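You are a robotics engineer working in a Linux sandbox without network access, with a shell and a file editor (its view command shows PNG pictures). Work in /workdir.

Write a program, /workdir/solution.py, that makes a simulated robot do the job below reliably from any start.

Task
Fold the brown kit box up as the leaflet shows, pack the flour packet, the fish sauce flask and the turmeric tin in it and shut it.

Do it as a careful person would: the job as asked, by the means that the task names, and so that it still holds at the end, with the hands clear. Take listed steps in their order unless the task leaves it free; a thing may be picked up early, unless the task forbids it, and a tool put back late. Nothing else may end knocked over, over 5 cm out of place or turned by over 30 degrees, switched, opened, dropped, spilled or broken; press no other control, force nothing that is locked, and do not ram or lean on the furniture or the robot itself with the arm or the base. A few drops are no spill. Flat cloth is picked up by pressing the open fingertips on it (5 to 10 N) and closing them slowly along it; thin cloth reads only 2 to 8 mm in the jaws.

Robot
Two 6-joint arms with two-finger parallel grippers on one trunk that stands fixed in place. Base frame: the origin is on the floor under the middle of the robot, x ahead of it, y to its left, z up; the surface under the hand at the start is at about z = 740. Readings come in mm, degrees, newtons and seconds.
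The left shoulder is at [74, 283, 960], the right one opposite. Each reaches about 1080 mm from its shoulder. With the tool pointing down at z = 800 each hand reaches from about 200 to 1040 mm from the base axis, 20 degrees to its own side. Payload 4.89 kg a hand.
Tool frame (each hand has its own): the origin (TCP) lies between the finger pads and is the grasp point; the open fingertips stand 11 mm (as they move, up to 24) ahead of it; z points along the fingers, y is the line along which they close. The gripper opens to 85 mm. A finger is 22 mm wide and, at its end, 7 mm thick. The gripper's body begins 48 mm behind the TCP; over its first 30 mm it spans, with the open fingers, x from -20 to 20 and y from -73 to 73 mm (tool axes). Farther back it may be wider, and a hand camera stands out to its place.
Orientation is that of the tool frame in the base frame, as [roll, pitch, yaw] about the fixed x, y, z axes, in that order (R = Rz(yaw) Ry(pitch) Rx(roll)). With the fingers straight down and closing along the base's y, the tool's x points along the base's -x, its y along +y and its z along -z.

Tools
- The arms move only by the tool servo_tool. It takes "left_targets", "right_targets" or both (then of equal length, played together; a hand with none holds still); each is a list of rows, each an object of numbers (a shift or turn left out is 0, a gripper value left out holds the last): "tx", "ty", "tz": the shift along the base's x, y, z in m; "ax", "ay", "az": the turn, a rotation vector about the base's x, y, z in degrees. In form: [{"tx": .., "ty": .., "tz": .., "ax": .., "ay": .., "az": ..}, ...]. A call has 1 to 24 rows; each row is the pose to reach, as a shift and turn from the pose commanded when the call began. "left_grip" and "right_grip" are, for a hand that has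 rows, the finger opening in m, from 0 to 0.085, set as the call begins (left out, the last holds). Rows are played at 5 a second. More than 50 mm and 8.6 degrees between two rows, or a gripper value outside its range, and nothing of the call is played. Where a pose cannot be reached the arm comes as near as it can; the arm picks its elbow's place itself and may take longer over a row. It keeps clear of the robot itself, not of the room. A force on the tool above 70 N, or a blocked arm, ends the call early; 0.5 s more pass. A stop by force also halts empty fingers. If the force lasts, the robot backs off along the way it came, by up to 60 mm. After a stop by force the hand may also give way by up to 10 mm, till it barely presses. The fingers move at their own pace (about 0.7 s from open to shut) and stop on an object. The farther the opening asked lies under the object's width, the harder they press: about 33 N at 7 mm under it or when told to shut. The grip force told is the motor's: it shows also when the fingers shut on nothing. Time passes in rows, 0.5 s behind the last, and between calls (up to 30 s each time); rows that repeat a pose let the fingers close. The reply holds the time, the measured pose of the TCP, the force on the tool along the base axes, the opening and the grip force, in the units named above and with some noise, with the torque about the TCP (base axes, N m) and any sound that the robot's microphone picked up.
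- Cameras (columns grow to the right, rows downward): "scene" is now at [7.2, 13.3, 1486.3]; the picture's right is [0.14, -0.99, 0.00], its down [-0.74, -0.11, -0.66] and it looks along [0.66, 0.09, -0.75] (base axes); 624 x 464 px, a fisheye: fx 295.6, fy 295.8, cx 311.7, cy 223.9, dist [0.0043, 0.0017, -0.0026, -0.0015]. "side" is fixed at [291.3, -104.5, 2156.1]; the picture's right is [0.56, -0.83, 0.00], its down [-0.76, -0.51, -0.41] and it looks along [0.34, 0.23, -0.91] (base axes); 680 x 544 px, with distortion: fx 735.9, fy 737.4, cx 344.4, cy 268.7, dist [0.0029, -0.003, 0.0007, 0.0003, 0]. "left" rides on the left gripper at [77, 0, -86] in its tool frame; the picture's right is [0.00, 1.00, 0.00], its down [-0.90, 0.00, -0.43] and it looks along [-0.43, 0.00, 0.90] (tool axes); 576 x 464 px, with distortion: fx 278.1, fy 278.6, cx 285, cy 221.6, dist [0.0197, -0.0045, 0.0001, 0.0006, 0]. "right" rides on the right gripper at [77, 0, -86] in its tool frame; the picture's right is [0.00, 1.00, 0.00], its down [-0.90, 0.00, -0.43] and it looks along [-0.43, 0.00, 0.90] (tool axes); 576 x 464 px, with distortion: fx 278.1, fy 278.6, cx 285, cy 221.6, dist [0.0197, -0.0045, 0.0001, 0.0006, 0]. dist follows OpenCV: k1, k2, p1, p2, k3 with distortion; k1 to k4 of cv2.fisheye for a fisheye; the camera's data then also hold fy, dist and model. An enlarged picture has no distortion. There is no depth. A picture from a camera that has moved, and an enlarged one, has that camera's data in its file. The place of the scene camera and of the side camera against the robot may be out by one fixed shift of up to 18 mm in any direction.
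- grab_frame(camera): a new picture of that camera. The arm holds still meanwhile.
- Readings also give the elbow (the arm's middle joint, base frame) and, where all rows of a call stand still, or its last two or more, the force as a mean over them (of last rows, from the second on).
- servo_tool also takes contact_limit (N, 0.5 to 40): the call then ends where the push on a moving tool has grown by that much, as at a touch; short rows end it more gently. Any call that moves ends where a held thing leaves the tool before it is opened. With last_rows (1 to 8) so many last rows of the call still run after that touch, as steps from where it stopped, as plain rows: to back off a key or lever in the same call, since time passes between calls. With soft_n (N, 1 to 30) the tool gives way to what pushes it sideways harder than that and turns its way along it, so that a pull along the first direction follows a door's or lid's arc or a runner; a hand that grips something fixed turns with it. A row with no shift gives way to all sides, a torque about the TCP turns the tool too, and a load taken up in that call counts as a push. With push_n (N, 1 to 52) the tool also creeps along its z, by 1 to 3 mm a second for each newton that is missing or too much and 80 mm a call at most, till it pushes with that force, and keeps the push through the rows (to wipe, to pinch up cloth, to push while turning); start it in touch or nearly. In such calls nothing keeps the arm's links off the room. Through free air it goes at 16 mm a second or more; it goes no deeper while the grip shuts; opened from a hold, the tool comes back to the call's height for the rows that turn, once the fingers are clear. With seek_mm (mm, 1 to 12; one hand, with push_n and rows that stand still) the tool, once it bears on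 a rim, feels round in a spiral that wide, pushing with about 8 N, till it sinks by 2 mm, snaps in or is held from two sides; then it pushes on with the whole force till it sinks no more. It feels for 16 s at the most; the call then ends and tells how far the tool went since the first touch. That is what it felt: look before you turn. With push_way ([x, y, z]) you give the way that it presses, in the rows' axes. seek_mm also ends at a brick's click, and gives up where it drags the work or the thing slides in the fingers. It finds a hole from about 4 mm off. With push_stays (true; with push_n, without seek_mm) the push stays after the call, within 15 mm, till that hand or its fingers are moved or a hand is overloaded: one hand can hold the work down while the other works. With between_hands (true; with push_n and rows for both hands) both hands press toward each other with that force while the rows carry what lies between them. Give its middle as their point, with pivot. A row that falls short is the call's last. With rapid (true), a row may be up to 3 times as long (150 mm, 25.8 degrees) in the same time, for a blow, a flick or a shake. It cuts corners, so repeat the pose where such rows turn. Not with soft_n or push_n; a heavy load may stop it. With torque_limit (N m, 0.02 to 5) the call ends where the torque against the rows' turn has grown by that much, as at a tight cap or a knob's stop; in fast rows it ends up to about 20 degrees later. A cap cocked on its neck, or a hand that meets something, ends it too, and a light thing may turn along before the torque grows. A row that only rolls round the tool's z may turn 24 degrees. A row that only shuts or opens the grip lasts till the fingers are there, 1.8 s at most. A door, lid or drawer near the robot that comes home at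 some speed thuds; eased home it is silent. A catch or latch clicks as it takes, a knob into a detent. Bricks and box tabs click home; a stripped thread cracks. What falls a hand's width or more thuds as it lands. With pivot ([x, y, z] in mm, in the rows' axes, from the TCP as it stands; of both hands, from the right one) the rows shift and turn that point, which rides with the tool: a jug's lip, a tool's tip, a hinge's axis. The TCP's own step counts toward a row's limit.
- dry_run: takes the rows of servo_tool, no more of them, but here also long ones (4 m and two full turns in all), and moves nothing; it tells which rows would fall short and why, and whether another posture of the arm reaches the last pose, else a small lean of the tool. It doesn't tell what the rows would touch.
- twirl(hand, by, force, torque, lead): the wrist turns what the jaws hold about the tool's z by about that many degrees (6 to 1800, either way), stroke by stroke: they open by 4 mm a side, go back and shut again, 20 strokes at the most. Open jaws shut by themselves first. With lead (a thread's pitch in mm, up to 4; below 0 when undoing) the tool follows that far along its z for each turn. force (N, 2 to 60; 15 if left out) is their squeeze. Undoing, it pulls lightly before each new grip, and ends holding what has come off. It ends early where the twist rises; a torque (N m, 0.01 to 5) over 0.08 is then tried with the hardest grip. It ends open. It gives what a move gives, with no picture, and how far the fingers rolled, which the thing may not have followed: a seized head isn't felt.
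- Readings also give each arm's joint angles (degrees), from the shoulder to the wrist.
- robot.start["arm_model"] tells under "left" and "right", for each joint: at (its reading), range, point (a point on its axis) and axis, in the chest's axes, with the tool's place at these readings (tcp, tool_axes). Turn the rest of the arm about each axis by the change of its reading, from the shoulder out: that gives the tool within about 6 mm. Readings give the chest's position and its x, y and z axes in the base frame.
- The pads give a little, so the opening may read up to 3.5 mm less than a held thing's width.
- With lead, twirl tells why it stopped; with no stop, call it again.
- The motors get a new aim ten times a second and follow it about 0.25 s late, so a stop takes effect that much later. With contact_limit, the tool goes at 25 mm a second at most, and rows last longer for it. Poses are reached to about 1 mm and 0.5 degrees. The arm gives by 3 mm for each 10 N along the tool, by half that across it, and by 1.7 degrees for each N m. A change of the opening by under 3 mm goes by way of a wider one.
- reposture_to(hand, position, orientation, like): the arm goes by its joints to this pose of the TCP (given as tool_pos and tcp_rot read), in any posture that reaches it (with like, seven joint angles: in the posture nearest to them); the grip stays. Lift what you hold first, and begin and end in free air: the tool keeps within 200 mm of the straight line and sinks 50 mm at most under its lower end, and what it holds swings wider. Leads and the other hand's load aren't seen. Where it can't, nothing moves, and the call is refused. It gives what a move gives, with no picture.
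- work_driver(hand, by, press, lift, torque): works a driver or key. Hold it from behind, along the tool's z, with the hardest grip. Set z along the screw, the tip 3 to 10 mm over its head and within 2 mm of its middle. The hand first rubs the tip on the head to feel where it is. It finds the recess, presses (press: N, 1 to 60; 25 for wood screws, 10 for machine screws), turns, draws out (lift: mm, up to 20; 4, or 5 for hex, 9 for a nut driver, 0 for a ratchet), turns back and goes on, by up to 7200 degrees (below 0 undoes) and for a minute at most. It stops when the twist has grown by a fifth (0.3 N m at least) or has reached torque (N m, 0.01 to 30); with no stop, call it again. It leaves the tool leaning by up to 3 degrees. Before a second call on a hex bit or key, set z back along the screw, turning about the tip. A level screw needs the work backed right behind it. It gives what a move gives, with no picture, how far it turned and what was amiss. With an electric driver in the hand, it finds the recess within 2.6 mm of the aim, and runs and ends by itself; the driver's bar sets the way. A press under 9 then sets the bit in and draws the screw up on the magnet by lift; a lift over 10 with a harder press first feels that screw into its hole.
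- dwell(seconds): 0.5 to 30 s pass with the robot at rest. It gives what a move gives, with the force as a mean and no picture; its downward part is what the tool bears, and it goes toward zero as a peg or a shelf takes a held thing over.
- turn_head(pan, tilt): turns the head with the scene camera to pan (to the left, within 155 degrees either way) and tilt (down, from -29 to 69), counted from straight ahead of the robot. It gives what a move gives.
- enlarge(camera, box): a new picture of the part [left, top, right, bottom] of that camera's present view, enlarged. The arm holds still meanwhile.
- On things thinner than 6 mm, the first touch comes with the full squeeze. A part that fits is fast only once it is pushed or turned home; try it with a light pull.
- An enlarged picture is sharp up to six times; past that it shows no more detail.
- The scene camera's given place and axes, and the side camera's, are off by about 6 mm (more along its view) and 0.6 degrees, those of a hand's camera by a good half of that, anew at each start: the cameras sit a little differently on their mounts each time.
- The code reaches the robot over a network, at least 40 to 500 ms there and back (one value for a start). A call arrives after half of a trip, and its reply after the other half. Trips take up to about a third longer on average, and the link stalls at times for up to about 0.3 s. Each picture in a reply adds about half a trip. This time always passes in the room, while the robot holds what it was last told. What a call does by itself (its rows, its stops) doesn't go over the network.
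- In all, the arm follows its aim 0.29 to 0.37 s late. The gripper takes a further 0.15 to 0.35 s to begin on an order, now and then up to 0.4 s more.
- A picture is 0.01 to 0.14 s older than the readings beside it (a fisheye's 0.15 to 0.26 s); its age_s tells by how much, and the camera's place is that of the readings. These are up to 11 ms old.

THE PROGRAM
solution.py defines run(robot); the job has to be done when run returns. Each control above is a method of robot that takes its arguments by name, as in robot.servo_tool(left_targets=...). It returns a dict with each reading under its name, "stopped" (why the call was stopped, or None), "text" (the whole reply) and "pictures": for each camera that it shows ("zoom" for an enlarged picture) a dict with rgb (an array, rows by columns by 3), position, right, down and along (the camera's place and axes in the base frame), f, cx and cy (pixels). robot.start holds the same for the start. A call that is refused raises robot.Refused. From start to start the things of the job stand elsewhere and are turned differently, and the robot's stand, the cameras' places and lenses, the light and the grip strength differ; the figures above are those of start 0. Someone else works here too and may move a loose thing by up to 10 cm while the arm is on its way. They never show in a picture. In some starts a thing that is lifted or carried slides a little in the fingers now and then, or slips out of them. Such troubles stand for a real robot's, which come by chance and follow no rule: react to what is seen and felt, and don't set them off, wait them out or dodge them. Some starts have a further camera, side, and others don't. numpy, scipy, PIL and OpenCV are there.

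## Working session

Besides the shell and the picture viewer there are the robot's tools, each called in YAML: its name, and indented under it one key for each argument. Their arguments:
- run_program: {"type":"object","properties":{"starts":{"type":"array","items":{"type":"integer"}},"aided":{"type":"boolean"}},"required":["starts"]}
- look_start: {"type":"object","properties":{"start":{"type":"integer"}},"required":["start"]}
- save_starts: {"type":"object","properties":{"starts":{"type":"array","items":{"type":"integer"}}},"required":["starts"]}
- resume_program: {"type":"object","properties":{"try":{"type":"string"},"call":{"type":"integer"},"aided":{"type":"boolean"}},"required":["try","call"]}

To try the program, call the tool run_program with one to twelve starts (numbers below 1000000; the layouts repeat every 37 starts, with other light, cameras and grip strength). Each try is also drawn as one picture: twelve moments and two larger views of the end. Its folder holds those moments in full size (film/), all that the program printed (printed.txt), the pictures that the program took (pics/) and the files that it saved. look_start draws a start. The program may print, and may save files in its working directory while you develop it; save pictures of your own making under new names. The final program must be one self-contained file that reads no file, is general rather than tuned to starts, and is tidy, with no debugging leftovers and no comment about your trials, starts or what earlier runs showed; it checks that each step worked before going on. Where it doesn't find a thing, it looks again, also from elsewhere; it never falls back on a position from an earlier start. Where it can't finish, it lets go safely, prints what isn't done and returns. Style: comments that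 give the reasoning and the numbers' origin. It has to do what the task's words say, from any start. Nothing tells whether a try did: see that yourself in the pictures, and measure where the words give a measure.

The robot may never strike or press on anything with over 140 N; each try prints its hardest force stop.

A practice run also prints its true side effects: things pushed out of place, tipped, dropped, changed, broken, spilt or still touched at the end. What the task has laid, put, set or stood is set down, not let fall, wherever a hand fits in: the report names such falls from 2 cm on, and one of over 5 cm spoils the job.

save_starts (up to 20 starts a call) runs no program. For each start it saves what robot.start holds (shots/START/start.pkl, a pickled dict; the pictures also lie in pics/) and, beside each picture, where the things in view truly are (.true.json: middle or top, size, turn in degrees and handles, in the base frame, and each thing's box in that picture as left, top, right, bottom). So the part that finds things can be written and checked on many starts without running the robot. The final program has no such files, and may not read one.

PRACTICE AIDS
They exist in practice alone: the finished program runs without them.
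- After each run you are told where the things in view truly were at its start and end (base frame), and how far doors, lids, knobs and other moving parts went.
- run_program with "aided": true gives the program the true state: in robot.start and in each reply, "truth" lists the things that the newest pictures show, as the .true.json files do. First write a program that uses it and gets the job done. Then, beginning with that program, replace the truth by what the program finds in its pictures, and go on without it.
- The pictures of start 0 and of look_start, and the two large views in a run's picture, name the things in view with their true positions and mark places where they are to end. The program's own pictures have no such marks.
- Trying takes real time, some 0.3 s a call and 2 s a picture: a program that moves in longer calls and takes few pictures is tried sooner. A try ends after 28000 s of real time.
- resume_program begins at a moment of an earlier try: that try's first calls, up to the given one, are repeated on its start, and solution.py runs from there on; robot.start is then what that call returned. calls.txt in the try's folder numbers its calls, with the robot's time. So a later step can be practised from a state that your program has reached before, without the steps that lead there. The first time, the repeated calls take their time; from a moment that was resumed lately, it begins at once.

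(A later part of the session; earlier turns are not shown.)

```bash
cd /workdir; cat src/b_vision.py
```

```text
# ------------------------------------------------------------------------------------ seeing

# A camera's errors: a shift and a turn in its own axes, and by how much blur widens an outline.
MOUNT = ("dx", "dy", "dz", "rx", "ry", "rz", "halo")
# Length, width, height and the least area of colour (mm2) that counts as having seen it.
GOODS = {"flour packet": (90, 52, 17, 1200),
         "fish sauce flask": (78, 36, 16, 700),
         "turmeric tin": (51, 51, 16, 700)}


def blank_state():
    """All that is estimated from pictures: the box's pose, its folds, the cameras' errors."""
    mounts = [f"{camera} {error}" for camera in ("scene", *HANDS) for error in MOUNT]
    return dict.fromkeys(["x", "y", "yaw", *list(PANELS)[1:], *mounts], 0.0)


def disc(radius):
    return cv2.getStructuringElement(cv2.MORPH_ELLIPSE, (2 * int(round(radius)) + 1,) * 2)


def grow(mask, radius):
    return cv2.dilate(mask.astype(np.uint8), disc(radius)) > 0


def shrink(mask, radius):
    return ~grow(~mask, radius)


def sample(image, pixels):
    pixels = pixels.astype(np.float32)
    return cv2.remap(image, pixels[..., 0], pixels[..., 1], cv2.INTER_LINEAR)


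class Grid:
    """A raster laid on the table, with columns along the base's x and rows along its y."""

    def __init__(self, centre, half, cell):
        self.cell = cell
        self.corner = np.asarray(centre, float)[:2] - half
        self.points = np.stack(np.meshgrid(*[np.arange(c - h, c + h, cell) for c, h in
                                             zip(centre, np.broadcast_to(half, 2))]), -1)

    def at(self, height):
        return np.dstack([self.points, np.full(self.points.shape[:2], TABLE + height)])

    def draw(self, polygons):
        mask = np.zeros(self.points.shape[:2], np.uint8)
        for polygon in polygons:
            corners = np.round((polygon - self.corner) / self.cell * 16).astype(np.int32)
            cv2.fillConvexPoly(mask, corners, 1, shift=4)
        return mask > 0


class View:
    """One picture with its camera.

    Colours are taken relative to the blue of the table, which cancels each camera's cast and
    brightness. The layers are the log of red/blue, the log of green/blue and the brightness, so
    the table reads (0, 0, 1), card about (1, 0.55, 1.2) and grey or white about (0.4, 0.15, any).
    """

    def __init__(self, camera, picture):
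        self.camera, self.picture = camera, picture
        rgb = cv2.GaussianBlur(picture["rgb"].astype(np.float32), (0, 0), 0.6)
        red, green, blue = np.moveaxis(rgb, -1, 0)
        bluish = (blue > 1.12 * red + 5) & (blue > green) & (blue < 190)
        table = np.median(rgb[bluish], axis=0) if bluish.sum() > 500 else vec(75, 100, 120)
        logs = np.log((rgb + 6) / (table + 6))      # the 6 steadies the ratios of dark pixels
        self.layers = np.dstack([logs[..., 0] - logs[..., 2], logs[..., 1] - logs[..., 2],
                                 rgb.max(-1) / table[2]]).astype(np.float32)

    def mount(self, state):
        """The camera's place and axes, corrected by its estimated errors."""
        errors = vec(*[state[f"{self.camera} {error}"] for error in MOUNT])
        axes = np.array([self.picture[axis] for axis in ("right", "down", "along")], float)
        return self.picture["position"] + errors[:3] @ axes, spin(errors[3:6]) @ axes

    def project(self, state, points):
        eye, axes = self.mount(state)
        ray = (points - eye) @ axes.T
        x, y = np.moveaxis(ray[..., :2] / np.maximum(ray[..., 2:], 1), -1, 0)
        lens, square = self.picture, x * x + y * y
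        if lens.get("model") == "fisheye":
            angle = np.arctan(np.sqrt(square))
            scale = angle * np.polyval([*lens["dist"][::-1], 1], angle ** 2) / np.sqrt(square + 1e-12)
            x, y = x * scale, y * scale
        elif "dist" in lens:
            k1, k2, p1, p2, k3 = lens["dist"]
            scale = np.polyval([k3, k2, k1, 1], np.minimum(square, 3))    # holds in the picture only
            x, y = (x * scale + 2 * p1 * x * y + p2 * (square + 2 * x * x),
                    y * scale + 2 * p2 * x * y + p1 * (square + 2 * y * y))
        return np.stack([lens["f"] * x + lens["cx"], lens.get("fy", lens["f"]) * y + lens["cy"]], -1)

    def colours(self, state, points):
        """The three layers at these points; the brightness is 0 outside the picture."""
        return np.moveaxis(sample(self.layers, self.project(state, points)), -1, 0)


def is_table(colours):
    warm, green, bright = colours
    return (warm < 0.22) & (green < 0.22) & (bright > 0.3) & (bright < 1.7)


def is_card(colours):
    warm, green, bright = colours
    return (warm > 0.7) & (green > 0.35 * warm) & (green < 0.72 * warm) & (bright > 0.25)


def match_edges(view, state, reach):
    """Look for the model's edges in the picture, up to reach mm across each.

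    Two kinds show well: the box's outline against the table, and the dark line of a cut edge in
    front of more card. Returns for each edge point that should be visible: its index, its offset
    across the card, the normal in the picture (per mm), and the pixel where it was found (or nan).
    """
    frames, eye = panel_frames(state), view.mount(state)[0]
    middle, turns = rim_points(frames), frames[0][RIM_PANEL]
    outward, face = np.einsum("nij,nj->ni", turns, RIM_NORMAL), turns[:, :, 2]
    ray, along = unit(middle - eye), np.cross(face, outward)
    normal = unit(np.cross(along, ray))
    normal *= np.sign((normal * outward).sum(1))[:, None]
    across = MID * np.sign((normal * face).sum(1))
    outline = np.isinf(first_hits(frames, eye, middle + face * across[:, None] + 3 * normal))
    line = (RIM_CUT & ~outline & ((outward * ray).sum(1) < -0.4)
            & (first_hits(frames, eye, middle + outward) > 0.997))
    index = np.flatnonzero((outline | line) & (np.abs((along * ray).sum(1)) < 0.9))
    outline, across = outline[index], (across * outline)[index]
    points, normal, along = rim_points(frames, index, across), normal[index], along[index]

    # Colour profiles across each edge in steps of 0.5 mm, averaged along it over the card's flutes.
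    pixels = view.project(state, points)
    step, slide = (view.project(state, points + way) - pixels for way in (normal, along))
    offsets = np.arange(-reach - 4, reach + 4.1, 0.5)
    path = pixels[:, None] + offsets[:, None] * step[:, None]
    profile = np.mean([sample(view.layers, path + k * slide[:, None]) for k in range(-3, 4)], 0)
    warm, bright = profile[..., 0], profile[..., 2]
    card = is_card(np.moveaxis(profile, -1, 0))
    clear = (warm < 0.35) & (bright > 0.3)          # a third of the way from table to card

    def shifted(values, steps):
        return values[:, 8 + steps:values.shape[1] - 8 + steps]

    border = (~shifted(clear, 0) & shifted(clear, 1) & shifted(clear, 5)
              & (shifted(card, -4) | shifted(card, -8)))
    valley = ((shifted(bright, 0) <= np.min([shifted(bright, k) for k in range(-3, 4)], 0))
              & (shifted(bright, 0) < 0.8 * np.minimum(shifted(bright, -6), shifted(bright, 6)))
              & shifted(card, -6) & shifted(card, 6))
    hits = np.where(outline[:, None], border, valley)
    nearest = np.argmin(np.abs(offsets[8:-8]) + 1e3 * ~hits, axis=1)
    found = pixels + step * np.where(hits.any(1), offsets[8:-8][nearest], np.nan)[:, None]
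    gauge = slide[:, ::-1] * (1, -1)
    return index, across, gauge / (gauge * step).sum(1)[:, None], found


def misfits(view, state, match):
    """How far (mm) each edge point of the model lies from where it was found."""
    index, across, gauge, found = match
    points = rim_points(panel_frames(state), index, across)
    halo = state[view.camera + " halo"] * (across != 0)
    return ((view.project(state, points) - found) * gauge).sum(1) + halo


def fit_box(views, state, spread, reaches=(12, 8, 5, 3, 2.5)):
    """Adjust the entries named in spread (name: expected error) till model and pictures agree.

    The search narrows step by step, and points that fit badly count less and less, so edges of
    the arms or the goods drop out. Returns the new state and how many points fit within 1.2 mm.
    """
    names, sigma = list(spread), vec(*spread.values())
    start, change = vec(*[state[name] for name in names]), np.zeros(len(names))

    def changed(by):
        return {**state, **dict(zip(names, start + by * sigma))}

    def errors(by):
        every = np.concatenate([misfits(v, changed(by), m) for v, m in zip(views, matches)])
        return every[~np.isnan(every)]

    for reach in reaches:
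        matches = [match_edges(view, changed(change), reach) for view in views]
        error = errors(change)
        slopes = np.array([(errors(change + 0.01 * e) - error) / 0.01 for e in np.eye(len(names))]).T
        step = np.zeros(len(names))
        for _ in range(5):
            # Neighbouring points share their errors, so each counts for only a quarter.
            weight = 0.25 / (1 + ((error + slopes @ step) / (0.3 * reach)) ** 2) ** 2
            step = -np.linalg.solve((slopes.T * weight) @ slopes + np.eye(len(names)),
                                    (slopes.T * weight) @ error + change)
        change += step
    return changed(change), int((np.abs(errors(change)) < 1.2).sum())


def agreement(view, state, panels=PANELS):
    """The number of these panels' edge points that are seen where expected, and their share."""
    match = match_edges(view, state, 2)
    own = np.isin(RIM_PANEL[match[0]], [list(PANELS).index(name) for name in panels])
    seen = int((own & ~np.isnan(match[3][:, 0])).sum())
    return seen, seen / max(own.sum(), 1)


def search_blank(view, state):
    """The flat blank's rough pose, by sliding and turning its shape over the table."""
    grid, stamp = Grid((750, 0), (750, 900), 6), Grid((0, 0), 330, 6)
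    colours = view.colours(state, grid.at(3))
    picture = is_card(colours).astype(np.float32) - is_table(colours)
    best = []
    for yaw in range(-180, 180, 4):
        shape = stamp.draw(flat_outlines(0, 0, yaw))
        scores = cv2.matchTemplate(picture, np.float32(2 * shape) - grow(shape, 4), cv2.TM_CCORR)
        _, score, _, place = cv2.minMaxLoc(scores)
        best.append((score / shape.sum(), *(grid.corner - stamp.corner + grid.cell * vec(*place)), yaw))
    score, x, y, yaw = max(best)
    if score < 0.6:
        raise Trouble("the flat box is not in view")
    return {**state, "x": x, "y": y, "yaw": yaw}


def goods_colour(name, colours):
    """Where the colours are those of this thing: yellow or green, dark or bright red, orange."""
    warm, green, bright = colours
    red = warm - green
    if name == "flour packet":
        return (green > 0.5) & (green > 0.69 * warm) & (bright > 0.3)
    orange = (red > 0.62) & (green > 0.42 * warm) & (warm > 1.35) & (bright > 1.25)
    return orange if name == "turmeric tin" else (red > 0.66) & (green < 0.56 * warm) & ~orange


def find_good(view, state, name, grid, allowed=True):
    """Middle, direction of the long side, length and width of a thing on the table, or None."""
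    length, width, height, least = GOODS[name]
    top = view.colours(state, grid.at(height))
    mask = goods_colour(name, top) & allowed
    if name == "fish sauce flask":
        # The print on the packet and the tin's shaded rim are dark red too.
        for other in ("flour packet", "turmeric tin"):
            mask &= ~grow(shrink(goods_colour(other, top), 3 / grid.cell), 18 / grid.cell)
        label = (top[2] > 1.15) & (top[0] > 0.3) & ~is_card(top)
        mask = shrink(grow(mask | label & grow(mask, 14 / grid.cell), 2 / grid.cell), 4 / grid.cell)
        mask = grow(mask, 2 / grid.cell) & allowed
    # A thing's sides lean away from the camera. Its footprint is what it covers both at the
    # height of its top and at that of the table.
    mask = shrink(grow(mask, 4 / grid.cell), 4 / grid.cell) & ~is_table(view.colours(state, grid.at(0)))
    mask = grow(shrink(mask, 3 / grid.cell), 3 / grid.cell)
    blobs = []
    for contour in cv2.findContours(mask.astype(np.uint8), cv2.RETR_EXTERNAL, cv2.CHAIN_APPROX_NONE)[0]:
        middle, size, angle = cv2.minAreaRect(contour)
        size, area = vec(*size) * grid.cell, cv2.contourArea(cv2.convexHull(contour)) * grid.cell ** 2
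        if area > least and size.max() < length + 20 and size.min() < width + 20:
            blobs.append((area, grid.corner + vec(*middle) * grid.cell,
                          angle + 90 * (size[1] > size[0]), size.max(), size.min()))
    return max(blobs, key=lambda blob: blob[0])[1:] if blobs else None


def find_table_edge(views, state):
    """The table's front edge as (x at y = 0, dx/dy), from cameras that hang over the table."""
    grid = Grid((600, state["y"]), (350, 400), 2)
    points = []
    for view in views:
        colours = view.colours(state, grid.at(0))
        table, floor = is_table(colours), (colours[0] > 0.3) & (colours[2] > 0.4) & ~is_card(colours)
        edge = np.all([np.roll(floor, k, 1) for k in (2, 5, 9)]
                      + [np.roll(table, -k, 1) for k in (0, 4, 8)] + [~np.roll(table, 1, 1)], 0)
        points.append(grid.points[edge & (grid.points[..., 0] < view.mount(state)[0][0] - 20)])
    points = np.vstack(points)
    if len(points) < 60:
        raise Trouble("the table's edge is not in view")
    line, near = vec(0, np.median(points[:, 0])), None
    for limit in (20, 8, 4):
        near = np.abs(points[:, 0] - np.polyval(line, points[:, 1])) < limit
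        if near.sum() < 40:
            raise Trouble("the table's edge is not clear")
        line = np.polyfit(points[near, 1], points[near, 0], 1)
    return line[1], line[0]
```

```bash
cd /workdir; cat exp/lib.py; cat exp/t6.py; cat mk; cat last
```

```text
import numpy as np, cv2, pickle, time
from scipy.spatial.transform import Rotation as Rot
A=np.array
LOG=open('log.txt','w')
REP=open('replies.txt','w')
def log(*a):
    print(*a,file=LOG,flush=True)
def unit(v): v=A(v,float); return v/np.linalg.norm(v)
def rot(axis,deg): return Rot.from_rotvec(unit(axis)*np.radians(deg)).as_matrix()
X,Y,Z=np.eye(3)
def frame(z,x):
    z=unit(z); x=A(x,float); x=unit(x-z*(x@z)); return np.column_stack([x,np.cross(z,x),z])
def tiplen(w): return 11+np.sqrt(57.5**2-(37-(85-w)/2)**2)-44
def project(p,P):
    d=A(P,float)-p['position']; z=d@p['along']; x=d@p['right']/z; y=d@p['down']/z
    if p.get('model')=='fisheye':
        r=np.hypot(x,y)+1e-9; t=np.arctan(r); k=p['dist']; g=t*(1+k[0]*t**2+k[1]*t**4+k[2]*t**6+k[3]*t**8)/r; x,y=x*g,y*g
    elif 'dist' in p:
        k1,k2,p1,p2,k3=p['dist']; r2=x*x+y*y; g=1+k1*r2+k2*r2*r2+k3*r2**3
        x,y=x*g+2*p1*x*y+p2*(r2+2*x*x),y*g+p1*(r2+2*y*y)+2*p2*x*y
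    return np.stack([p['f']*x+p['cx'],p.get('fy',p['f'])*y+p['cy']],-1)
def split(R):
    a=np.cross(-Z,R[:,2]); sw=unit(a+1e-12)*np.degrees(np.arccos(np.clip(-R[2,2],-1,1))); x=Rot.from_rotvec(-sw,degrees=True).apply(R[:,0].copy())
    return A([sw[0],sw[1],np.degrees(np.arctan2(-x[1],-x[0]))])
def join(v): return Rot.from_rotvec([v[0],v[1],0],degrees=True).as_matrix()@rot(Z,v[2])@frame(-Z,-X)
class Bot:
    """poses are (tip point, R) in the box frame; tip = TCP + z*self.tl[h]"""
    def __init__(s,robot):
        s.r=robot; s.last=robot.start; s.cmd={}; s.w={}; s.shots=[]; s.T={}
        s.o=A([0,0,740.]); s.B=np.eye(3); s.cams=dict(robot.start.get('pictures',{}))
        for h in('left','right'): s.sync(h); s.w[h]=min(85,max(0,s.last[h+'_gripper_width']))
        s.note(robot.start)
    def note(s,r):
        for t in r.get('truth') or []: s.T[t['name'].replace('brown kit box','').strip() or 'box']=t
    def setbox(s,c=None,yaw=None):
        if c is None: c=s.T['box']['centre']; yaw=s.T['box']['yaw']
        s.o=A([c[0],c[1],740.]); s.B=rot(Z,yaw)
    def meas(s,h): return A(s.last[h+'_tool_pos'],float),Rot.from_euler('xyz',s.last[h+'_tcp_rot'],degrees=True).as_matrix()
    def sync(s,h): s.cmd[h]=s.meas(h)
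    def tobox(s,h,pr):
        p,R=pr; return s.B.T@(p+R[:,2]*tiplen(s.w[h])-s.o),s.B.T@R
    def pose(s,h): return s.tobox(h,s.cmd[h])
    def tip(s,h): return s.tobox(h,s.meas(h))[0]
    def force(s,h): return s.B.T@A(s.last[h+'_force'])
    def go(s,left=None,right=None,step=25,turn=6.3,grip={},hold=0,tag=None,**kw):
        paths={h:p for h,p in(('left',left),('right',right)) if p is not None}
        for h in grip: s.w[h]=np.ravel(grip[h])[-1]
        seq={}
        for h,P in paths.items():
            cur=s.cmd[h]; L=[cur]
            for q in P:
                p,R=q if len(q)==2 else (q,s.B.T@L[-1][1])
                R=s.B@R; L.append((s.o+s.B@A(p,float)-R[:,2]*tiplen(s.w[h]),R))
            seq[h]=L
        n=max(len(L) for L in seq.values())
        for L in seq.values(): L+= [L[-1]]*(n-len(L))
        rows={h:[] for h in seq}
        for i in range(n-1):
            rv={h:np.radians(split(L[i+1][1])-split(L[i][1])) for h,L in seq.items()}
            k=max(1,*[int(np.ceil(max(np.linalg.norm(L[i+1][0]-L[i][0])/step,np.degrees(np.linalg.norm(rv[h]))/turn)-1e-6)) for h,L in seq.items()])
            for h,L in seq.items():
                tl=tiplen(s.w[h]); a=L[i][0]+L[i][1][:,2]*tl; b=L[i+1][0]+L[i+1][1][:,2]*tl
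                for j in range(1,k+1):
                    R=join(split(L[i][1])+np.degrees(rv[h])*j/k); rows[h].append((a+(b-a)*j/k-R[:,2]*tl,R))
        for h in rows: rows[h]+=[(rows[h] or [s.cmd[h]])[-1]]*hold
        N=len(next(iter(rows.values())))
        for a in range(0,N,24):
            args=dict(kw)
            for h in rows:
                p0,R0=s.cmd[h]; out=[]
                for p,R in rows[h][a:a+24]:
                    t=(p-p0)/1000; v=Rot.from_matrix(R@R0.T).as_rotvec(degrees=True)
                    out.append(dict(zip(('tx','ty','tz','ax','ay','az'),map(float,[*t,*v]))))
                args[h+'_targets']=out
                if h in grip and a==0: args[h+'_grip']=float(np.ravel(grip[h])[0])/1000
            s.last=s.r.servo_tool(**args); s.ncall=getattr(s,'ncall',0)+1
            print(s.last['text'],'\n',file=REP,flush=True)
            extra=[l for l in s.last['text'].split('\n') if not l.startswith(('time','hardest','stops so','left_','right_','chest','head','left joints allow','right joints allow'))]
            extra=[l for l in extra if l!=s.last['stopped']]
            if extra or s.last['stopped']: log('   >>',(s.last['stopped'] or '').replace('the force on the tool changed by as much as was asked; the commanded pose now lies on the row\'s line, as far along as the tool got','touch'),extra or '')
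            for h in rows: s.cmd[h]=rows[h][a:a+24][-1]
            for h in rows:
                if np.linalg.norm(s.force(h))<2 and 1.2<np.linalg.norm(s.meas(h)[0]-s.cmd[h][0])<9 and a+24>=N: s.sync(h)
            if s.last['stopped'] or 'push_n' in kw or 'soft_n' in kw:
                for h in rows: s.sync(h)
                if s.last['stopped']: break
        if 'left the tool' in (s.last['stopped'] or ''): return s.go(**{h:[s.tobox(h,rows[h][-1])] for h in rows},step=step,turn=turn,tag=tag,**kw)
        if tag: s.show(tag,list(paths))
        for h in paths:
            if np.linalg.norm(s.tip(h)-s.pose(h)[0])>20: s.show('OFF'); s.snap(label='OFF',half=400); raise RuntimeError('off')
        return s.last['stopped']
    def show(s,tag,hs=('left','right')):
        log(tag,'t',s.last['time'],*[f"{h[0]} tip{s.tip(h).round(1)} err{(s.tip(h)-s.pose(h)[0]).round(1)} F{s.force(h).round(1)} w{s.last[h+'_gripper_width']}" for h in hs])
    def snap(s,cam='scene',at=(0,0,40),half=170,label='',names=None,keep=True,must=False):
        if getattr(s,'quiet',0) and not must: return
        if type(s.r).__name__=='Sim' and cam not in('left','right'):
            P=s.o+s.B@A(at,float); r={'truth':s.r.truth()}; im=s.r.view(P,P+s.B@A({'scene':(0,-700,750),'side':(500,-500,500)}.get(cam,cam),float),half)
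        elif cam in('left','right') : 
            r=s.r.grab_frame(camera=cam); im=r['pictures'][cam]['rgb']
        else:
            if not isinstance(cam,str): cam='scene'
            if cam not in s.cams: s.cams[cam]=s.r.grab_frame(camera=cam)['pictures'][cam]
            p=s.cams[cam]; P=s.o+s.B@A(at,float); c=project(p,P); hw=half*p['f']/np.linalg.norm(P-p['position'])
            r=s.r.enlarge(camera=cam,box=[int(c[0]-hw),int(c[1]-hw*.75),int(c[0]+hw),int(c[1]+hw*.75)]); im=r['pictures']['zoom']['rgb']
        s.note(r); tr=r.get('truth') or []
        ang={t['name'][14:]:t['now'] for t in tr if 'now' in t}
        short=lambda n:''.join(w[0] if i<len(n.split())-1 else w[:4] for i,w in enumerate(n.split()))
        b=s.T.get('box')
        log('  snap',len(s.shots),label,' '.join(f'{short(k)}={v}' for k,v in sorted(ang.items()) if abs(v)>0.6 and not any(q in k for q in getattr(s,'hide',()))),'box',b and (b['centre'],b['yaw'],b['tilt']))
        if keep:
            im=cv2.resize(im,(520,390),interpolation=cv2.INTER_AREA); cv2.putText(im,f'{len(s.shots)} {label}',(5,20),0,0.6,(255,255,0),2); s.shots.append(im); s.sheet()
        return ang
    def mark(s,name):
        log('=====',name,'t',s.last['time'])
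        if type(s.r).__name__=='Sim': s.r.save(name,(s.cmd,s.w,s.o,s.B))
    def back(s,name):
        s.cmd,s.w,s.o,s.B=s.r.load(name); s.last=s.r.start; s.note(s.last)
    def sheet(s):
        for k in range(0,len(s.shots),9):
            L=s.shots[k:k+9]; L=L+[0*L[0]]*(-len(L)%3)
            cv2.imwrite(f'sheet{k//9}.jpg',np.vstack([np.hstack(L[i:i+3]) for i in range(0,len(L),3)])[:,:,::-1])
np.set_printoptions(suppress=True)
def run(robot):
    b=Bot(robot); b.quiet=1
    b.setbox(); to_edge(b,-70); back_wall(b); b.mark('back'); front_wall(b); b.mark('front')
    pinch_front(b,'left'); ears(b,'right'); unpinch(b,'left'); rebox(b,keep=False); b.mark('earsR')
    pinch_front(b,'right'); ears(b,'left'); b.mark('ears'); side_up(b,'left',8); b.mark('side')
    b.go(left=[chain('left',a) for a in range(80,29,-10)],step=25)
    unpinch(b,'right'); rebox(b,keep=False); b.mark('unp'); pinch_ear(b,'right'); rebox(b,keep=False); b.mark('prop')
    b.go(left=[chain('left',a,y=8) for a in range(30,91,10)],step=20,hold=1,tag='a90')
    roll(b,'left'); seat(b,'left'); second(b,'right'); roll(b,'right'); seat(b,'right'); b.mark('tray')
    release(b,'right',20); release(b,'left',20); rebox(b,'tray',half=200,at=(0,0,80))
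    b.hide=('ear','outer','inner','top')
    pack(b,'fish sauce flask',34,3,9); pack(b,'flour packet',-33,3,11); pack(b,'turmeric tin',-25,20,3); b.mark('packed')
    pinch_lid(b,'left'); tuck(b,'right'); wing(b,'right'); b.mark('wingR'); b.quiet=0; hold_front(b,'right'); leave(b,'left',50,110); wing(b,'left'); b.mark('wingL')
    leave(b,'right',30,70); b.go(right=[(200,-90,170)],step=40); rebox(b,'wings',half=220,at=(0,10,100)); b.mark('wings')
    shut(b,'right')
#!/bin/sh
cat /workdir/exp/lib.py "$@" > /workdir/solution.py && python3 /workdir/tools/mock.py 2>&1 | tail -5
#!/bin/sh
d=$(ls -d /workdir/runs/* | tail -1); rm -f /workdir/L; ln -s $d /workdir/L; echo $d; cat $d/log.txt
```

```bash
cd /workdir; cat exp/p.py
```

```text
DN=[0.,0.,-1.]; FTOP=145; BHOLD=5
def lean(R,u,deg):
    "lean the hand's body toward the level direction u"
    return rot(np.cross(Z,u),deg)@R
CAMF=frame(-Z,-Y); CAMR=frame(-Z,X); CAML=frame(-Z,-X)
TIPV=A([(x,s*y,z) for x in(-11,11) for s in(1,-1) for y,z in((3,0),(7,-1.7))],float)
def against(P,n,R):
    "closed fingertip touching the point P from the direction opposite to n"
    n=unit(n); return (A(P,float)-n*(TIPV@(R.T@n)).max(),R)
def press(b,h,p,R,w,n,tag=None,via=True):
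    P,_=against((p[0],p[1],3.),-Z,R)
    b.go(**{h:([(P+Z*50,R)] if via else [])+[(P+Z*5,R)]},grip={h:w},step=40)
    b.go(**{h:[P-Z*6]},contact_limit=3,step=2)
    b.go(**{h:[b.pose(h)]},push_n=n,push_way=DN,push_stays=True,hold=7,tag=tag)
def lift(b,h,dz):
    b.sync(h); b.go(**{h:[b.pose(h)[0]+Z*dz]},grip={h:b.w[h]+7},step=30); b.sync(h)
def drag(b,h,v,n=20):
    b.go(**{h:[b.pose(h)[0]+v]},push_n=n,push_way=DN,push_stays=True,step=6,hold=1,tag='drag')
def wallpt(H,u,a,r,s=0):
    "point on the outer face of a panel hinged at H, lying along u when flat, folded up by a; and the way to push"
    a=np.radians(a); e=u*np.cos(a)+Z*np.sin(a); n=Z*np.cos(a)-u*np.sin(a)
    return A(H,float)+e*r-n*1.5,n
def rebox(b,label='',**k):
    b.snap(label=label,must=True,**k); b.setbox()
def to_edge(b,dy):
    R=lean(CAMF,-Y,15)
    b.go(left=[((0,0,150),R)],step=45)
    press(b,'left',(0,10),R,60,15,'hold'); drag(b,'left',Y*dy,15)
    lift(b,'left',30); rebox(b,'edge',keep=False)
def back_wall(b):
    RL=lean(CAMF,-Y,30); R0=lean(CAML,X,60); R1=rot(Z,32)@lean(CAML,X,52)
    b.go(left=[against((20,-115,12),-Z,lean(CAMF,-Y,15))],right=[((170,272,120),R0),(130,272,20)],grip={'right':0},step=40)
    b.go(left=[b.pose('left')[0]-Z*19],step=3); b.snap(label='seesaw',half=300,at=(0,80,30))
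    b.go(right=[(110,272,14),(45,272,14)],step=15)
    b.go(left=[b.pose('left')[0]+Z*25],step=4); rebox(b,'rest',half=300,at=(0,80,30))
    press(b,'left',(20,-30),RL,60,30,'hold'); rebox(b,'held',keep=False)
    H=(50,56.5,1.5)
    P=lambda a,r,R:against(*wallpt(H,Y,a,r),R)
    mix=lambda t:Rot.from_rotvec(Rot.from_matrix(R1@R0.T).as_rotvec()*t).as_matrix()@R0
    b.go(right=[P(a,215,mix(np.clip((a-20)/60,0,1))) for a in range(10,101,10)],step=25,tag='up'); 
    b.go(right=[P(102,55,R1)],step=25,tag='slide'); 
    b.go(right=[P(a,55,R1) for a in range(105,141,5)],step=8,tag='top'); b.snap(label='top',half=220,at=(0,0,60),keep=False)
    b.r.dwell(seconds=BHOLD)
    b.go(right=[P(a,55,R1) for a in range(130,59,-10)]+[(190,130,70)],step=12); b.snap(label='rel',half=220,at=(0,0,60),keep=False)
def front_wall(b):
    RL=lean(CAMF,Y,8); R0=lean(CAMF,-Y,36); R1=lean(lean(CAMF,-Y,30),X,30)
    lift(b,'left',30); b.go(right=[(270,0,130),((170,-165,80),R0),(50,-160,20)],step=45); rebox(b,keep=False)
    press(b,'left',(-15,24),RL,60,34,'hold')
    H=(50,-56.5,1.5); P=lambda a,r=56:against(*wallpt(H,-Y,a,r),mix(R0,R1,(a-50)/50))
    b.go(right=[P(-22,100),P(-25,66)]+[P(a,np.interp(a,[0,60],[62,56])) for a in range(-10,121,10)],step=12,tag='a120')
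    b.go(right=[P(a) for a in range(125,FTOP+1,5)],step=6,tag='top'); b.r.dwell(seconds=22); b.snap(label='top',half=220,at=(0,0,60))
    b.go(right=[P(a) for a in range(FTOP-5,59,-10)]+[(120,-140,70)],step=12)
    lift(b,'left',110); b.go(right=[(250,-120,100)],step=40); rebox(b,label='rel',half=220,at=(0,0,60),keep=False)
def mix(R0,R1,t): return Rot.from_rotvec(Rot.from_matrix(R1@R0.T).as_rotvec()*np.clip(t,0,1)).as_matrix()@R0
SG={'left':-1,'right':1}; OTHER={'left':'right','right':'left'}
def outw(h): return frame(-Z,X*SG[h])
def inw(h): return frame(-Z,-X*SG[h])
def pinch_front(b,h):
    s=SG[h]; R=lean(outw(h),X*s,25); P=A([40*s,-58,44]); up=-R[:,2]
    b.go(**{h:[(P+up*80-Y*8,R)]},grip={h:75},step=40); b.go(**{h:[P-Y*8+up*10]},step=25)
    b.go(**{h:[P]},grip={h:0},hold=5)
    b.go(**{h:[b.pose(h)]},push_n=12,push_way=DN,push_stays=True,hold=5,tag='pinch'); rebox(b,'pinched',half=220,at=(0,0,60),keep=False)
def unpinch(b,h):
    b.sync(h); b.go(**{h:[b.pose(h)[0]+Z*2]},grip={h:24},hold=5); b.go(**{h:[b.pose(h)[0]-Y*8]},grip={h:50},step=4,hold=2); p,R=b.pose(h)
    b.go(**{h:[p-R[:,2]*70,(260*SG[h],-80,130)]},step=40)
def ear(b,h,f,end=168):
    "f=-1 front, +1 back"
    s=SG[h]; H=A([90*s,56.5*f,0]); R0=rot(Z,6*s*f)@lean(inw(h),X*s,60); R1=rot(Z,-25*s*f)@lean(inw(h),X*s,50)
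    def P(a):
        r=np.interp(a,[-45,0,30,100],[56,42,40,30])
        t=np.radians(a); e=X*s*np.cos(t)-Y*f*np.sin(t); n=-X*s*np.sin(t)-Y*f*np.cos(t); R=mix(R0,R1,(a-40)/110)
        p,_=against(H+e*r-n*1.5,n,R); p[2]=6.5-(TIPV@R[2]).min(); return p,R
    p,R=P(-45)
    b.go(**{h:[(p+X*s*110+Z*50,R)]},grip={h:0},step=40); b.go(**{h:[p+X*s*50+Z*8,p]},step=25)
    b.go(**{h:[P(a) for a in list(range(-30,end-5,15))+[end]]},step=10,hold=1,tag='swept'); b.snap(label='swept',half=200,at=(40*s,0,40),keep=False)
    b.go(**{h:[P(a) for a in range(end-15,55,-15)]+[P(60)[0]+X*s*70+Z*25]},step=14); b.snap(label='rel',half=200,at=(40*s,0,40),keep=False)
def ears(b,h):
    ear(b,h,1); ear(b,h,-1)
HB=A([0,56.5,1.5])
def about(C,T,pr,d=0*Z): return C+T@(pr[0]-C)+d,T@pr[1]
RW=lean(CAMF,-Y,14)
def chain(h,a,r=136,y=-10):
    s=SG[h]; return against(*wallpt((93.5*s,y,1.5),X*s,a,r),mix(lean(CAMF,X*s,38),RW,(a-50)/45))
def side_up(b,h,tilt=0):
    s=SG[h]; o=OTHER[h]; R0=lean(CAMF,X*s,38); H=A([93.5*s,-10,1.5])
    P=lambda a,r=136:chain(h,a,r)
    b.sync(o); p0=b.pose(o)
    b.go(**{h:[((290*s,-10,100),R0),(275*s,-10,12)],o:[about(A([-90*s,-56,0]),rot(Y,-7*s)@rot(X,tilt),p0,Z*(22 if tilt else 6))]},step=30); b.snap(label='lifted',half=280,at=(60*s,0,40))
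    b.go(**{h:[(228*s,-10,12)]},step=15)
    b.go(**{h:[P(15)],o:[(p0[0]+Z*3,p0[1])]},step=8)
    b.go(**{o:[b.pose(o)]},push_n=12,push_way=DN,push_stays=True,hold=5,tag='down'); rebox(b,keep=False)
    b.go(**{h:[P(a) for a in range(20,91,10)]},step=20,hold=1,tag='a90')
def squeeze(b,h,w,keep=False):
    s=SG[h]; b.go(**{h:[(A([(95.5-max(w,10)/2)*s,4,40]),RW)]},grip={h:w},hold=2,tag=f'w{w}'); b.snap(label=f'w{w}',half=180,at=(40*s,0,60),keep=keep)
def roll(b,h):
    s=SG[h]; R=RW; w=76
    B=lambda x,z:(A([(x+w/2)*s,4,z]),R)   # inner finger's pad corner
    arc=lambda cx,cz,r,a,dx=0,dz=0:B(cx+r*np.cos(np.radians(a))+dx,cz+r*np.sin(np.radians(a))+dz)
    b.go(**{h:[B(108,134)]},grip={h:w},hold=3)
    b.go(**{h:[arc(90,77,58,a,8*np.sin(np.radians(a))+1,-2*np.cos(np.radians(a))) for a in range(100,161,10)]},step=12,tag='r160')
    b.go(**{h:[B(36,80),B(40,38)]},step=10,tag='down'); b.snap(label='down',half=180,at=(40*s,0,60),keep=False)
    C=lambda x,z:(A([x*s,4,z]),R)
    for w,p,q in((46,C(78,27),C(85,23)),(24,C(85,20),C(90.5,19))):
        b.go(**{h:[p,p,p,p,q]},grip={h:w},step=6,tag=f'w{w}'); b.snap(label=f'w{w}',half=180,at=(40*s,0,60),keep=w==24)
    for w in(12,):
        b.go(**{h:[C(90.5,19)]},grip={h:w},hold=4,tag=f'w{w}'); b.snap(label=f'w{w}',half=180,at=(40*s,0,60),keep=w==0)
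def pinch_ear(b,h):
    s=SG[h]; P,R=about(HB,rot(X,-20),(A([91*s,24,38]),lean(CAMF,-Y,19))); up=-R[:,2]
    b.go(**{h:[(P+up*70,R)]},grip={h:44},step=40); b.go(**{h:[P+up*3]},step=25)
    b.go(**{h:[P]},grip={h:0},hold=5,tag='ear'); b.snap(label='ear pinched',half=220,at=(0,0,60))
    b.go(**{h:[b.pose(h)]},push_n=8,push_way=DN,push_stays=True,hold=5,tag='down')
    a=b.snap(label='ear',keep=False,must=True); a=a.get('back wall',63)
    b.go(**{h:[about(HB,rot(X,(88-a)*k/5),b.pose(h)) for k in range(1,6)]},push_n=10,push_way=DN,push_stays=True,hold=4,tag='upright')
def release(b,h,w=40):
    b.sync(h); b.go(**{h:[b.pose(h)]},grip={h:w},hold=4); p,R=b.pose(h); b.go(**{h:[p-R[:,2]*80,(230*SG[h],-60,150)]},step=30)
```

```bash
cd /workdir; cat exp/p2.py; echo -------------; cat exp/p3.py
```

```text
def unload(b,h):
    for i in range(3):
        f=b.force(h)[2]; b.sync(h)
        if f<4 and i: break
        b.go(**{h:[b.pose(h)[0]+Z*min(18,1+f*.4)]},step=10,tag='unload'); b.sync(h)
def seat(b,h):
    s=SG[h]
    b.go(**{h:[((90.5*s,4,19),RW)]},grip={h:7},hold=3,tag='w7'); b.snap(label='w7',half=150,at=(60*s,0,50),keep=False,must=True)
    for i in range(3):
        b.go(**{h:[b.pose(h)]},push_n=48,push_way=DN,hold=14,tag='seat'); got='click' in b.last['text']
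        b.snap(label='seat',half=150,at=(60*s,0,50),keep=False,must=True)
        if got and b.force(h)[2]>42: break
        if i: break
    b.go(**{h:[b.pose(h)[0]+Z*15]},grip={h:18},step=5); b.sync(h)
def second(b,h):
    s=SG[h]; o=OTHER[h]; R0=lean(CAMF,X*s,38); P=lambda a:chain(h,a,y=8)
    b.go(**{o:[((-90.5*s,4,45),RW)]},hold=1); b.sync(o); b.go(**{o:[((-90.5*s,4,45),RW)]}); b.go(**{o:[b.pose(o)]},grip={o:0},hold=4)
    release(b,h); rebox(b,keep=False); b.sync(o); p0=b.pose(o); p0=(p0[0]+Y*20,p0[1])
    b.go(**{h:[((290*s,28,100),R0),(275*s,28,12)],o:[about(A([-95*s,0,0]),rot(Y,-6*s),p0,Z*6)]},grip={h:0},step=30); b.setbox(b.o+b.B@Y*20,np.degrees(np.arctan2(b.B[1,0],b.B[0,0]))); p0=(p0[0]-Y*20,p0[1]); b.snap(label='lifted',half=280,at=(60*s,0,40))
    b.go(**{h:[(228*s,8,12)]},step=15)
    b.go(**{h:[P(15)],o:[(p0[0]+Z*2,p0[1])]},step=8)
    b.go(**{o:[b.pose(o)]},push_n=12,push_way=DN,push_stays=True,hold=5,tag='down'); rebox(b,keep=False)
    b.go(**{h:[P(a) for a in range(20,91,10)]},step=20,hold=1,tag='a90')
def press_top(b,h):
    s=SG[h]; b.go(**{h:[b.pose(h)]},grip={h:20},hold=3); b.sync(h); b.go(**{h:[((90*s,4,90),RW)]},step=20)
    b.go(**{h:[(88.5*s,0,84)]},grip={h:0},hold=3); b.go(**{h:[(88.5*s,0,70)]},step=2,contact_limit=5)
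    b.go(**{h:[b.pose(h)]},push_n=40,push_way=DN,hold=18,tag='top'); b.snap(label='top',half=150,at=(60*s,0,50),keep=False)
    b.sync(h); b.go(**{h:[b.pose(h)[0]+Z*25]},step=10); b.sync(h); b.snap(label='top rel',half=150,at=(60*s,0,50),keep=False)
-------------
GOODS={'flour packet':(52,17),'fish sauce flask':(36,16),'turmeric tin':(51,16)}
def pack(b,name,x,z,tilt):
    t=b.T[name]; w,hh=GOODS[name]; c=b.B.T@(A(t['centre'])-b.o); h='left' if c[0]<0 else 'right'; c[2]=5
    u=b.B.T@rot(Z,t['yaw'])@X; u=-Y if 'tin' in name else u*-np.sign(u[1]); R=lean(frame(-Z,u),u,14)
    b.go(**{h:[(c+Z*120,R),c+Z*20]},grip={h:w+22},step=40); b.go(**{h:[c+Z*3]},step=10)
    b.go(**{h:[c]},grip={h:(w-10,w)},hold=4,tag='grasp')
    b.go(**{h:[c+Z*110]},step=30); r=b.r.dwell(seconds=1); log('weight',r[h+'_mean force'] if h+'_mean force' in r else r[h+'_force'])
    R=rot(Y,-tilt*np.sign(x))@RW; P=A([x,4,z+5+w/2*np.sin(np.radians(tilt))]); up=rot(Y,-tilt*np.sign(x))@Z
    b.go(**{h:[((230*SG[h],-15,115),RW),(P+up*110,R),P+up*6]},step=30,tag='over')
    b.go(**{h:[P-Z*6]},contact_limit=2.5,step=2,tag='set'); b.snap(label=name,half=180,at=(0,0,60))
    b.go(**{h:[b.pose(h)[0]+Z*.5]},grip={h:w+7},hold=4); b.sync(h)
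    b.go(**{h:[b.pose(h)[0]+up*110,((230*SG[h],-60,170),RW)]},step=30); b.snap(label='packed',half=180,at=(0,0,30),keep=False,must=True)
    log('  at',(b.B.T@(A(b.T[name]['centre'])-b.o)).round(1),b.T[name].get('tilt'),b.T[name]['yaw']); b.setbox()
YL=58.
def side(h,deg): return lean(inw(h),X*SG[h],deg)
def pinch_lid(b,h):
    s=SG[h]; R=side(h,50); P=A([62*s,YL+1,139]); up=-R[:,2]
    b.go(**{h:[(P+up*110+X*s*20,R)]},grip={h:50},step=40); b.go(**{h:[P+up*5]},step=25)
    b.go(**{h:[P]},grip={h:0},hold=5,tag='lid'); rebox(b,'lid',half=260,at=(0,40,120),keep=False)
def leave(b,h,w,d=90):
    b.sync(h); b.go(**{h:[b.pose(h)]},grip={h:w},hold=4); p,R=b.pose(h); b.go(**{h:[p-R[:,2]*d]},step=30)
def tuck(b,h,end=112):
    s=SG[h]; R=side(h,55); H=A([48*s,YL+2,185])
    def P(t,r=48):
        t=np.radians(t); e=Z*np.cos(t)-Y*np.sin(t); n=-Y*np.cos(t)-Z*np.sin(t); return against(H+e*r-n*1.5,n,R)
    p=P(-25)[0]
    b.go(**{h:[(p+X*s*140,R),p]},grip={h:0},step=40)
    b.go(**{h:[P(t) for t in list(range(-10,end-5,15))+[end]]},step=12,hold=2,tag='tuck'); b.snap(label='tuck',half=260,at=(0,40,120))
    b.go(**{h:[P(t) for t in range(end-15,30,-15)]+[P(35)[0]+X*s*130]},step=16); b.snap(label='tuck rel',half=260,at=(0,40,120),keep=False)
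def wing(b,h,shut=11):
    s=SG[h]; R=side(h,70); w=76
    F=lambda x,y:(A([x*s,y+w/2,138]),R)     # the front finger's pad
    y0=YL+1
    b.go(**{h:[F(200,y0+28)]},grip={h:w},step=40)
    b.go(**{h:[F(124,y0+24),F(122,y0),F(112,y0-24),F(98,y0-40),F(86,y0-46),F(68,y0-45),F(50,y0-40)]},step=12,tag='wing'); b.snap(label='wing',half=260,at=(0,40,120))
    b.go(**{h:[(A([40*s,y0-shut/2+1.5,135]),R)]},grip={h:shut},hold=5,tag='vice'); b.snap(label='vice',half=260,at=(0,40,120),keep=False)
    b.go(**{h:[F(50,y0-40)]},grip={h:w},hold=3)
    b.go(**{h:[F(68,y0-45),F(86,y0-46),F(110,y0-46),F(200,y0-46)]},step=16); b.snap(label='wing rel',half=260,at=(0,40,120),keep=False)
def hold_front(b,h):
    s=SG[h]; R=lean(outw(h),X*s,22); P=A([12*s,-60,42]); up=-R[:,2]
    b.go(**{h:[((200*s,-90,150),R),(P+up*70-Y*5,R)]},grip={h:40},step=40); b.go(**{h:[P-Y*2+up*3]},step=25)
    b.go(**{h:[P+Y*2]},grip={h:0},hold=5)
    b.go(**{h:[b.pose(h)]},push_n=12,push_way=DN,push_stays=True,hold=5,tag='pinch'); rebox(b,'pinched',half=260,at=(0,40,120),keep=False)
def corner(f,t,w):
    "middle of the fingertips, open by w, that sit on both slopes of the corner between lid and tuck"
    f,q=np.radians(f),np.radians(180-f-t); K=A([0,YL-110*np.sin(f),75+110*np.cos(f)])+1.5*(Z*(np.sin(f)+np.sin(q))+Y*(np.cos(f)-np.cos(q)))/(1-np.cos(f+q))*0
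    o=1.5/np.cos(f)+1.5/np.cos(q); d=min((w-o)/(np.tan(f)+np.tan(q)),47*np.cos(q))
    return K+Y*(w/2-d*np.tan(q)-1.5/np.cos(q))-Z*d
def backstop(b,h):
    s=SG[h]; R=rot(Z,42*s)@side(h,55); P,_=against((8*s,58.5,32),-Y,R)
    b.go(**{h:[(P+A([170*s,10,70]),R),P+A([100*s,18,10]),P+A([40*s,18,0]),P+Y*14]},grip={h:0},step=35); b.go(**{h:[P]},step=7,tag='stop')
def shut(b,h):
    backstop(b,OTHER[h]); s=SG[h]; R=outw(h); S=lambda l,k=False:b.snap(label=l,half=220,at=(0,10,100),keep=k)
    w=54; P=lambda y,z:(A([0,y+w/2,z]),R)
    b.go(**{h:[((150*s,0,270),R),P(24,250)]},grip={h:w},step=40)
    b.go(**{h:[P(22,215),P(12,185),corner(10,108,w)]},step=10,tag='c10'); S('c10',True)
    b.go(**{h:[corner(f,110,w) for f in(15,20,25,30,35)]},step=10,tag='c35'); S('c35')
    w=64; b.go(**{h:[corner(f,110,w) for f in(38,42,46)]},grip={h:w},step=8,tag='c46'); S('c46')
    w=74; b.go(**{h:[corner(f,110,w) for f in(48,51,54)]},grip={h:w},step=8,tag='c54'); S('c54',True)
    b.go(**{h:[corner(f,t,w) for f,t in((58,110),(61,108))]},step=8,tag='c61'); S('c61')
    u=50; B=lambda f:A([0,YL-u*np.sin(np.radians(f))-42.5,76.5+u*np.cos(np.radians(f))])
    b.go(**{h:[B(f) for f in(64,68,72,76,80,85,90)]},grip={h:85},step=4,tag='c90'); S('c90',True)
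    b.go(**{h:[b.pose(h)[0]+Z*25]},step=4); S('rel1')
    b.go(**{h:[(A([0,-35,120]),R)]},grip={h:0},hold=2); b.go(**{h:[(0,-35,80)]},step=6); b.go(**{h:[(0,-35,62)]},step=2,contact_limit=12,tag='press'); S('press'); b.r.dwell(seconds=20); S('held')
    b.go(**{h:[b.pose(h)[0]+Z*40]},step=3); S('rel',True); b.go(left=[b.pose('left')[0]+A([-100,20,40])],right=[(150,-50,180)]); b.r.dwell(seconds=10); S('end',True); b.snap(cam='side',label='end',half=150)
LH=A([0,56.,75.])
def straddle(f,t,l,R):
    "hand set symmetrically over the corner between lid and tuck, its pads l from the corner"
    half=(180-t)/2; T=rot(X,f-half); K=LH+rot(X,f)@Z*110
    return K-T@Z*l*np.cos(np.radians(half)),T@R
def shut(b,h,T=116):
    s=SG[h]; R=lean(outw(h),X*s,0); S=lambda l,k=False:b.snap(label=l,half=220,at=(0,10,100),keep=k)
    b.sync(h); backstop(b,OTHER[h]); l=45; wid=lambda t:2*l*np.sin(np.radians(90-t/2))-1
    w=wid(104); P=lambda y,z:(A([0,y+w/2,z]),R)
    b.go(**{h:[((150*s,0,270),R),P(24,250)]},grip={h:w},step=40); b.sync(h)
    b.go(**{h:[P(22,215),P(12,185),P(-7,163),P(-22,146),straddle(33,104,l,R)]},step=10,tag='c33'); S('c33')
    w=wid(T); b.go(**{h:[straddle(33,T,l,R)]},grip={h:w},hold=4,tag='clamp'); S('clamp')
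    b.go(**{h:[straddle(f,T,l,R) for f in(38,43,48)]},step=6,tag='c48'); S('c48',True)
    b.go(**{h:[straddle(f,T,l,R) for f in(52,56,60,62)]},step=5,tag='c62'); S('c62',True)
    u=110-l; B=lambda f,a,w:(LH+rot(X,f)@Z*u-rot(X,a)@Y*w/2,rot(X,a)@R)
    b.go(**{h:[B(f,a,w) for f,a in((63,22),(64,14),(66,7),(67,0))]},step=8,tag='up'); S('up')
    w=76; b.go(**{h:[B(67,0,w-22),B(67,0,w-22),B(68,0,w)]},grip={h:w},step=30,tag='open')
    b.go(**{h:[B(f,0,w) for f in(72,76,80,84,87)]},step=4,tag='c87'); S('c87',True)
    b.go(**{h:[B(97,0,w)]},step=2,contact_limit=8,tag='home'); S('home')
    b.go(**{h:[b.pose(h)[0]+Z*25]},step=4); S('rel1',True); b.r.dwell(seconds=5); S('rel1b')
    b.go(**{h:[(A([0,-35,125]),R)]},grip={h:0},hold=2); b.go(**{h:[(0,-35,85)]},step=6); b.go(**{h:[b.pose(h)]},push_n=15,push_way=DN,hold=20,tag='press'); S('press'); b.r.dwell(seconds=20); S('held')
    b.sync(h); b.go(**{h:[b.pose(h)[0]+Z*40]},step=3); S('rel',True); b.go(left=[b.pose('left')[0]+A([-100,20,40])],right=[(150,-50,180)]); b.r.dwell(seconds=10); S('end',True); b.snap(cam='side',label='end',half=150)
```

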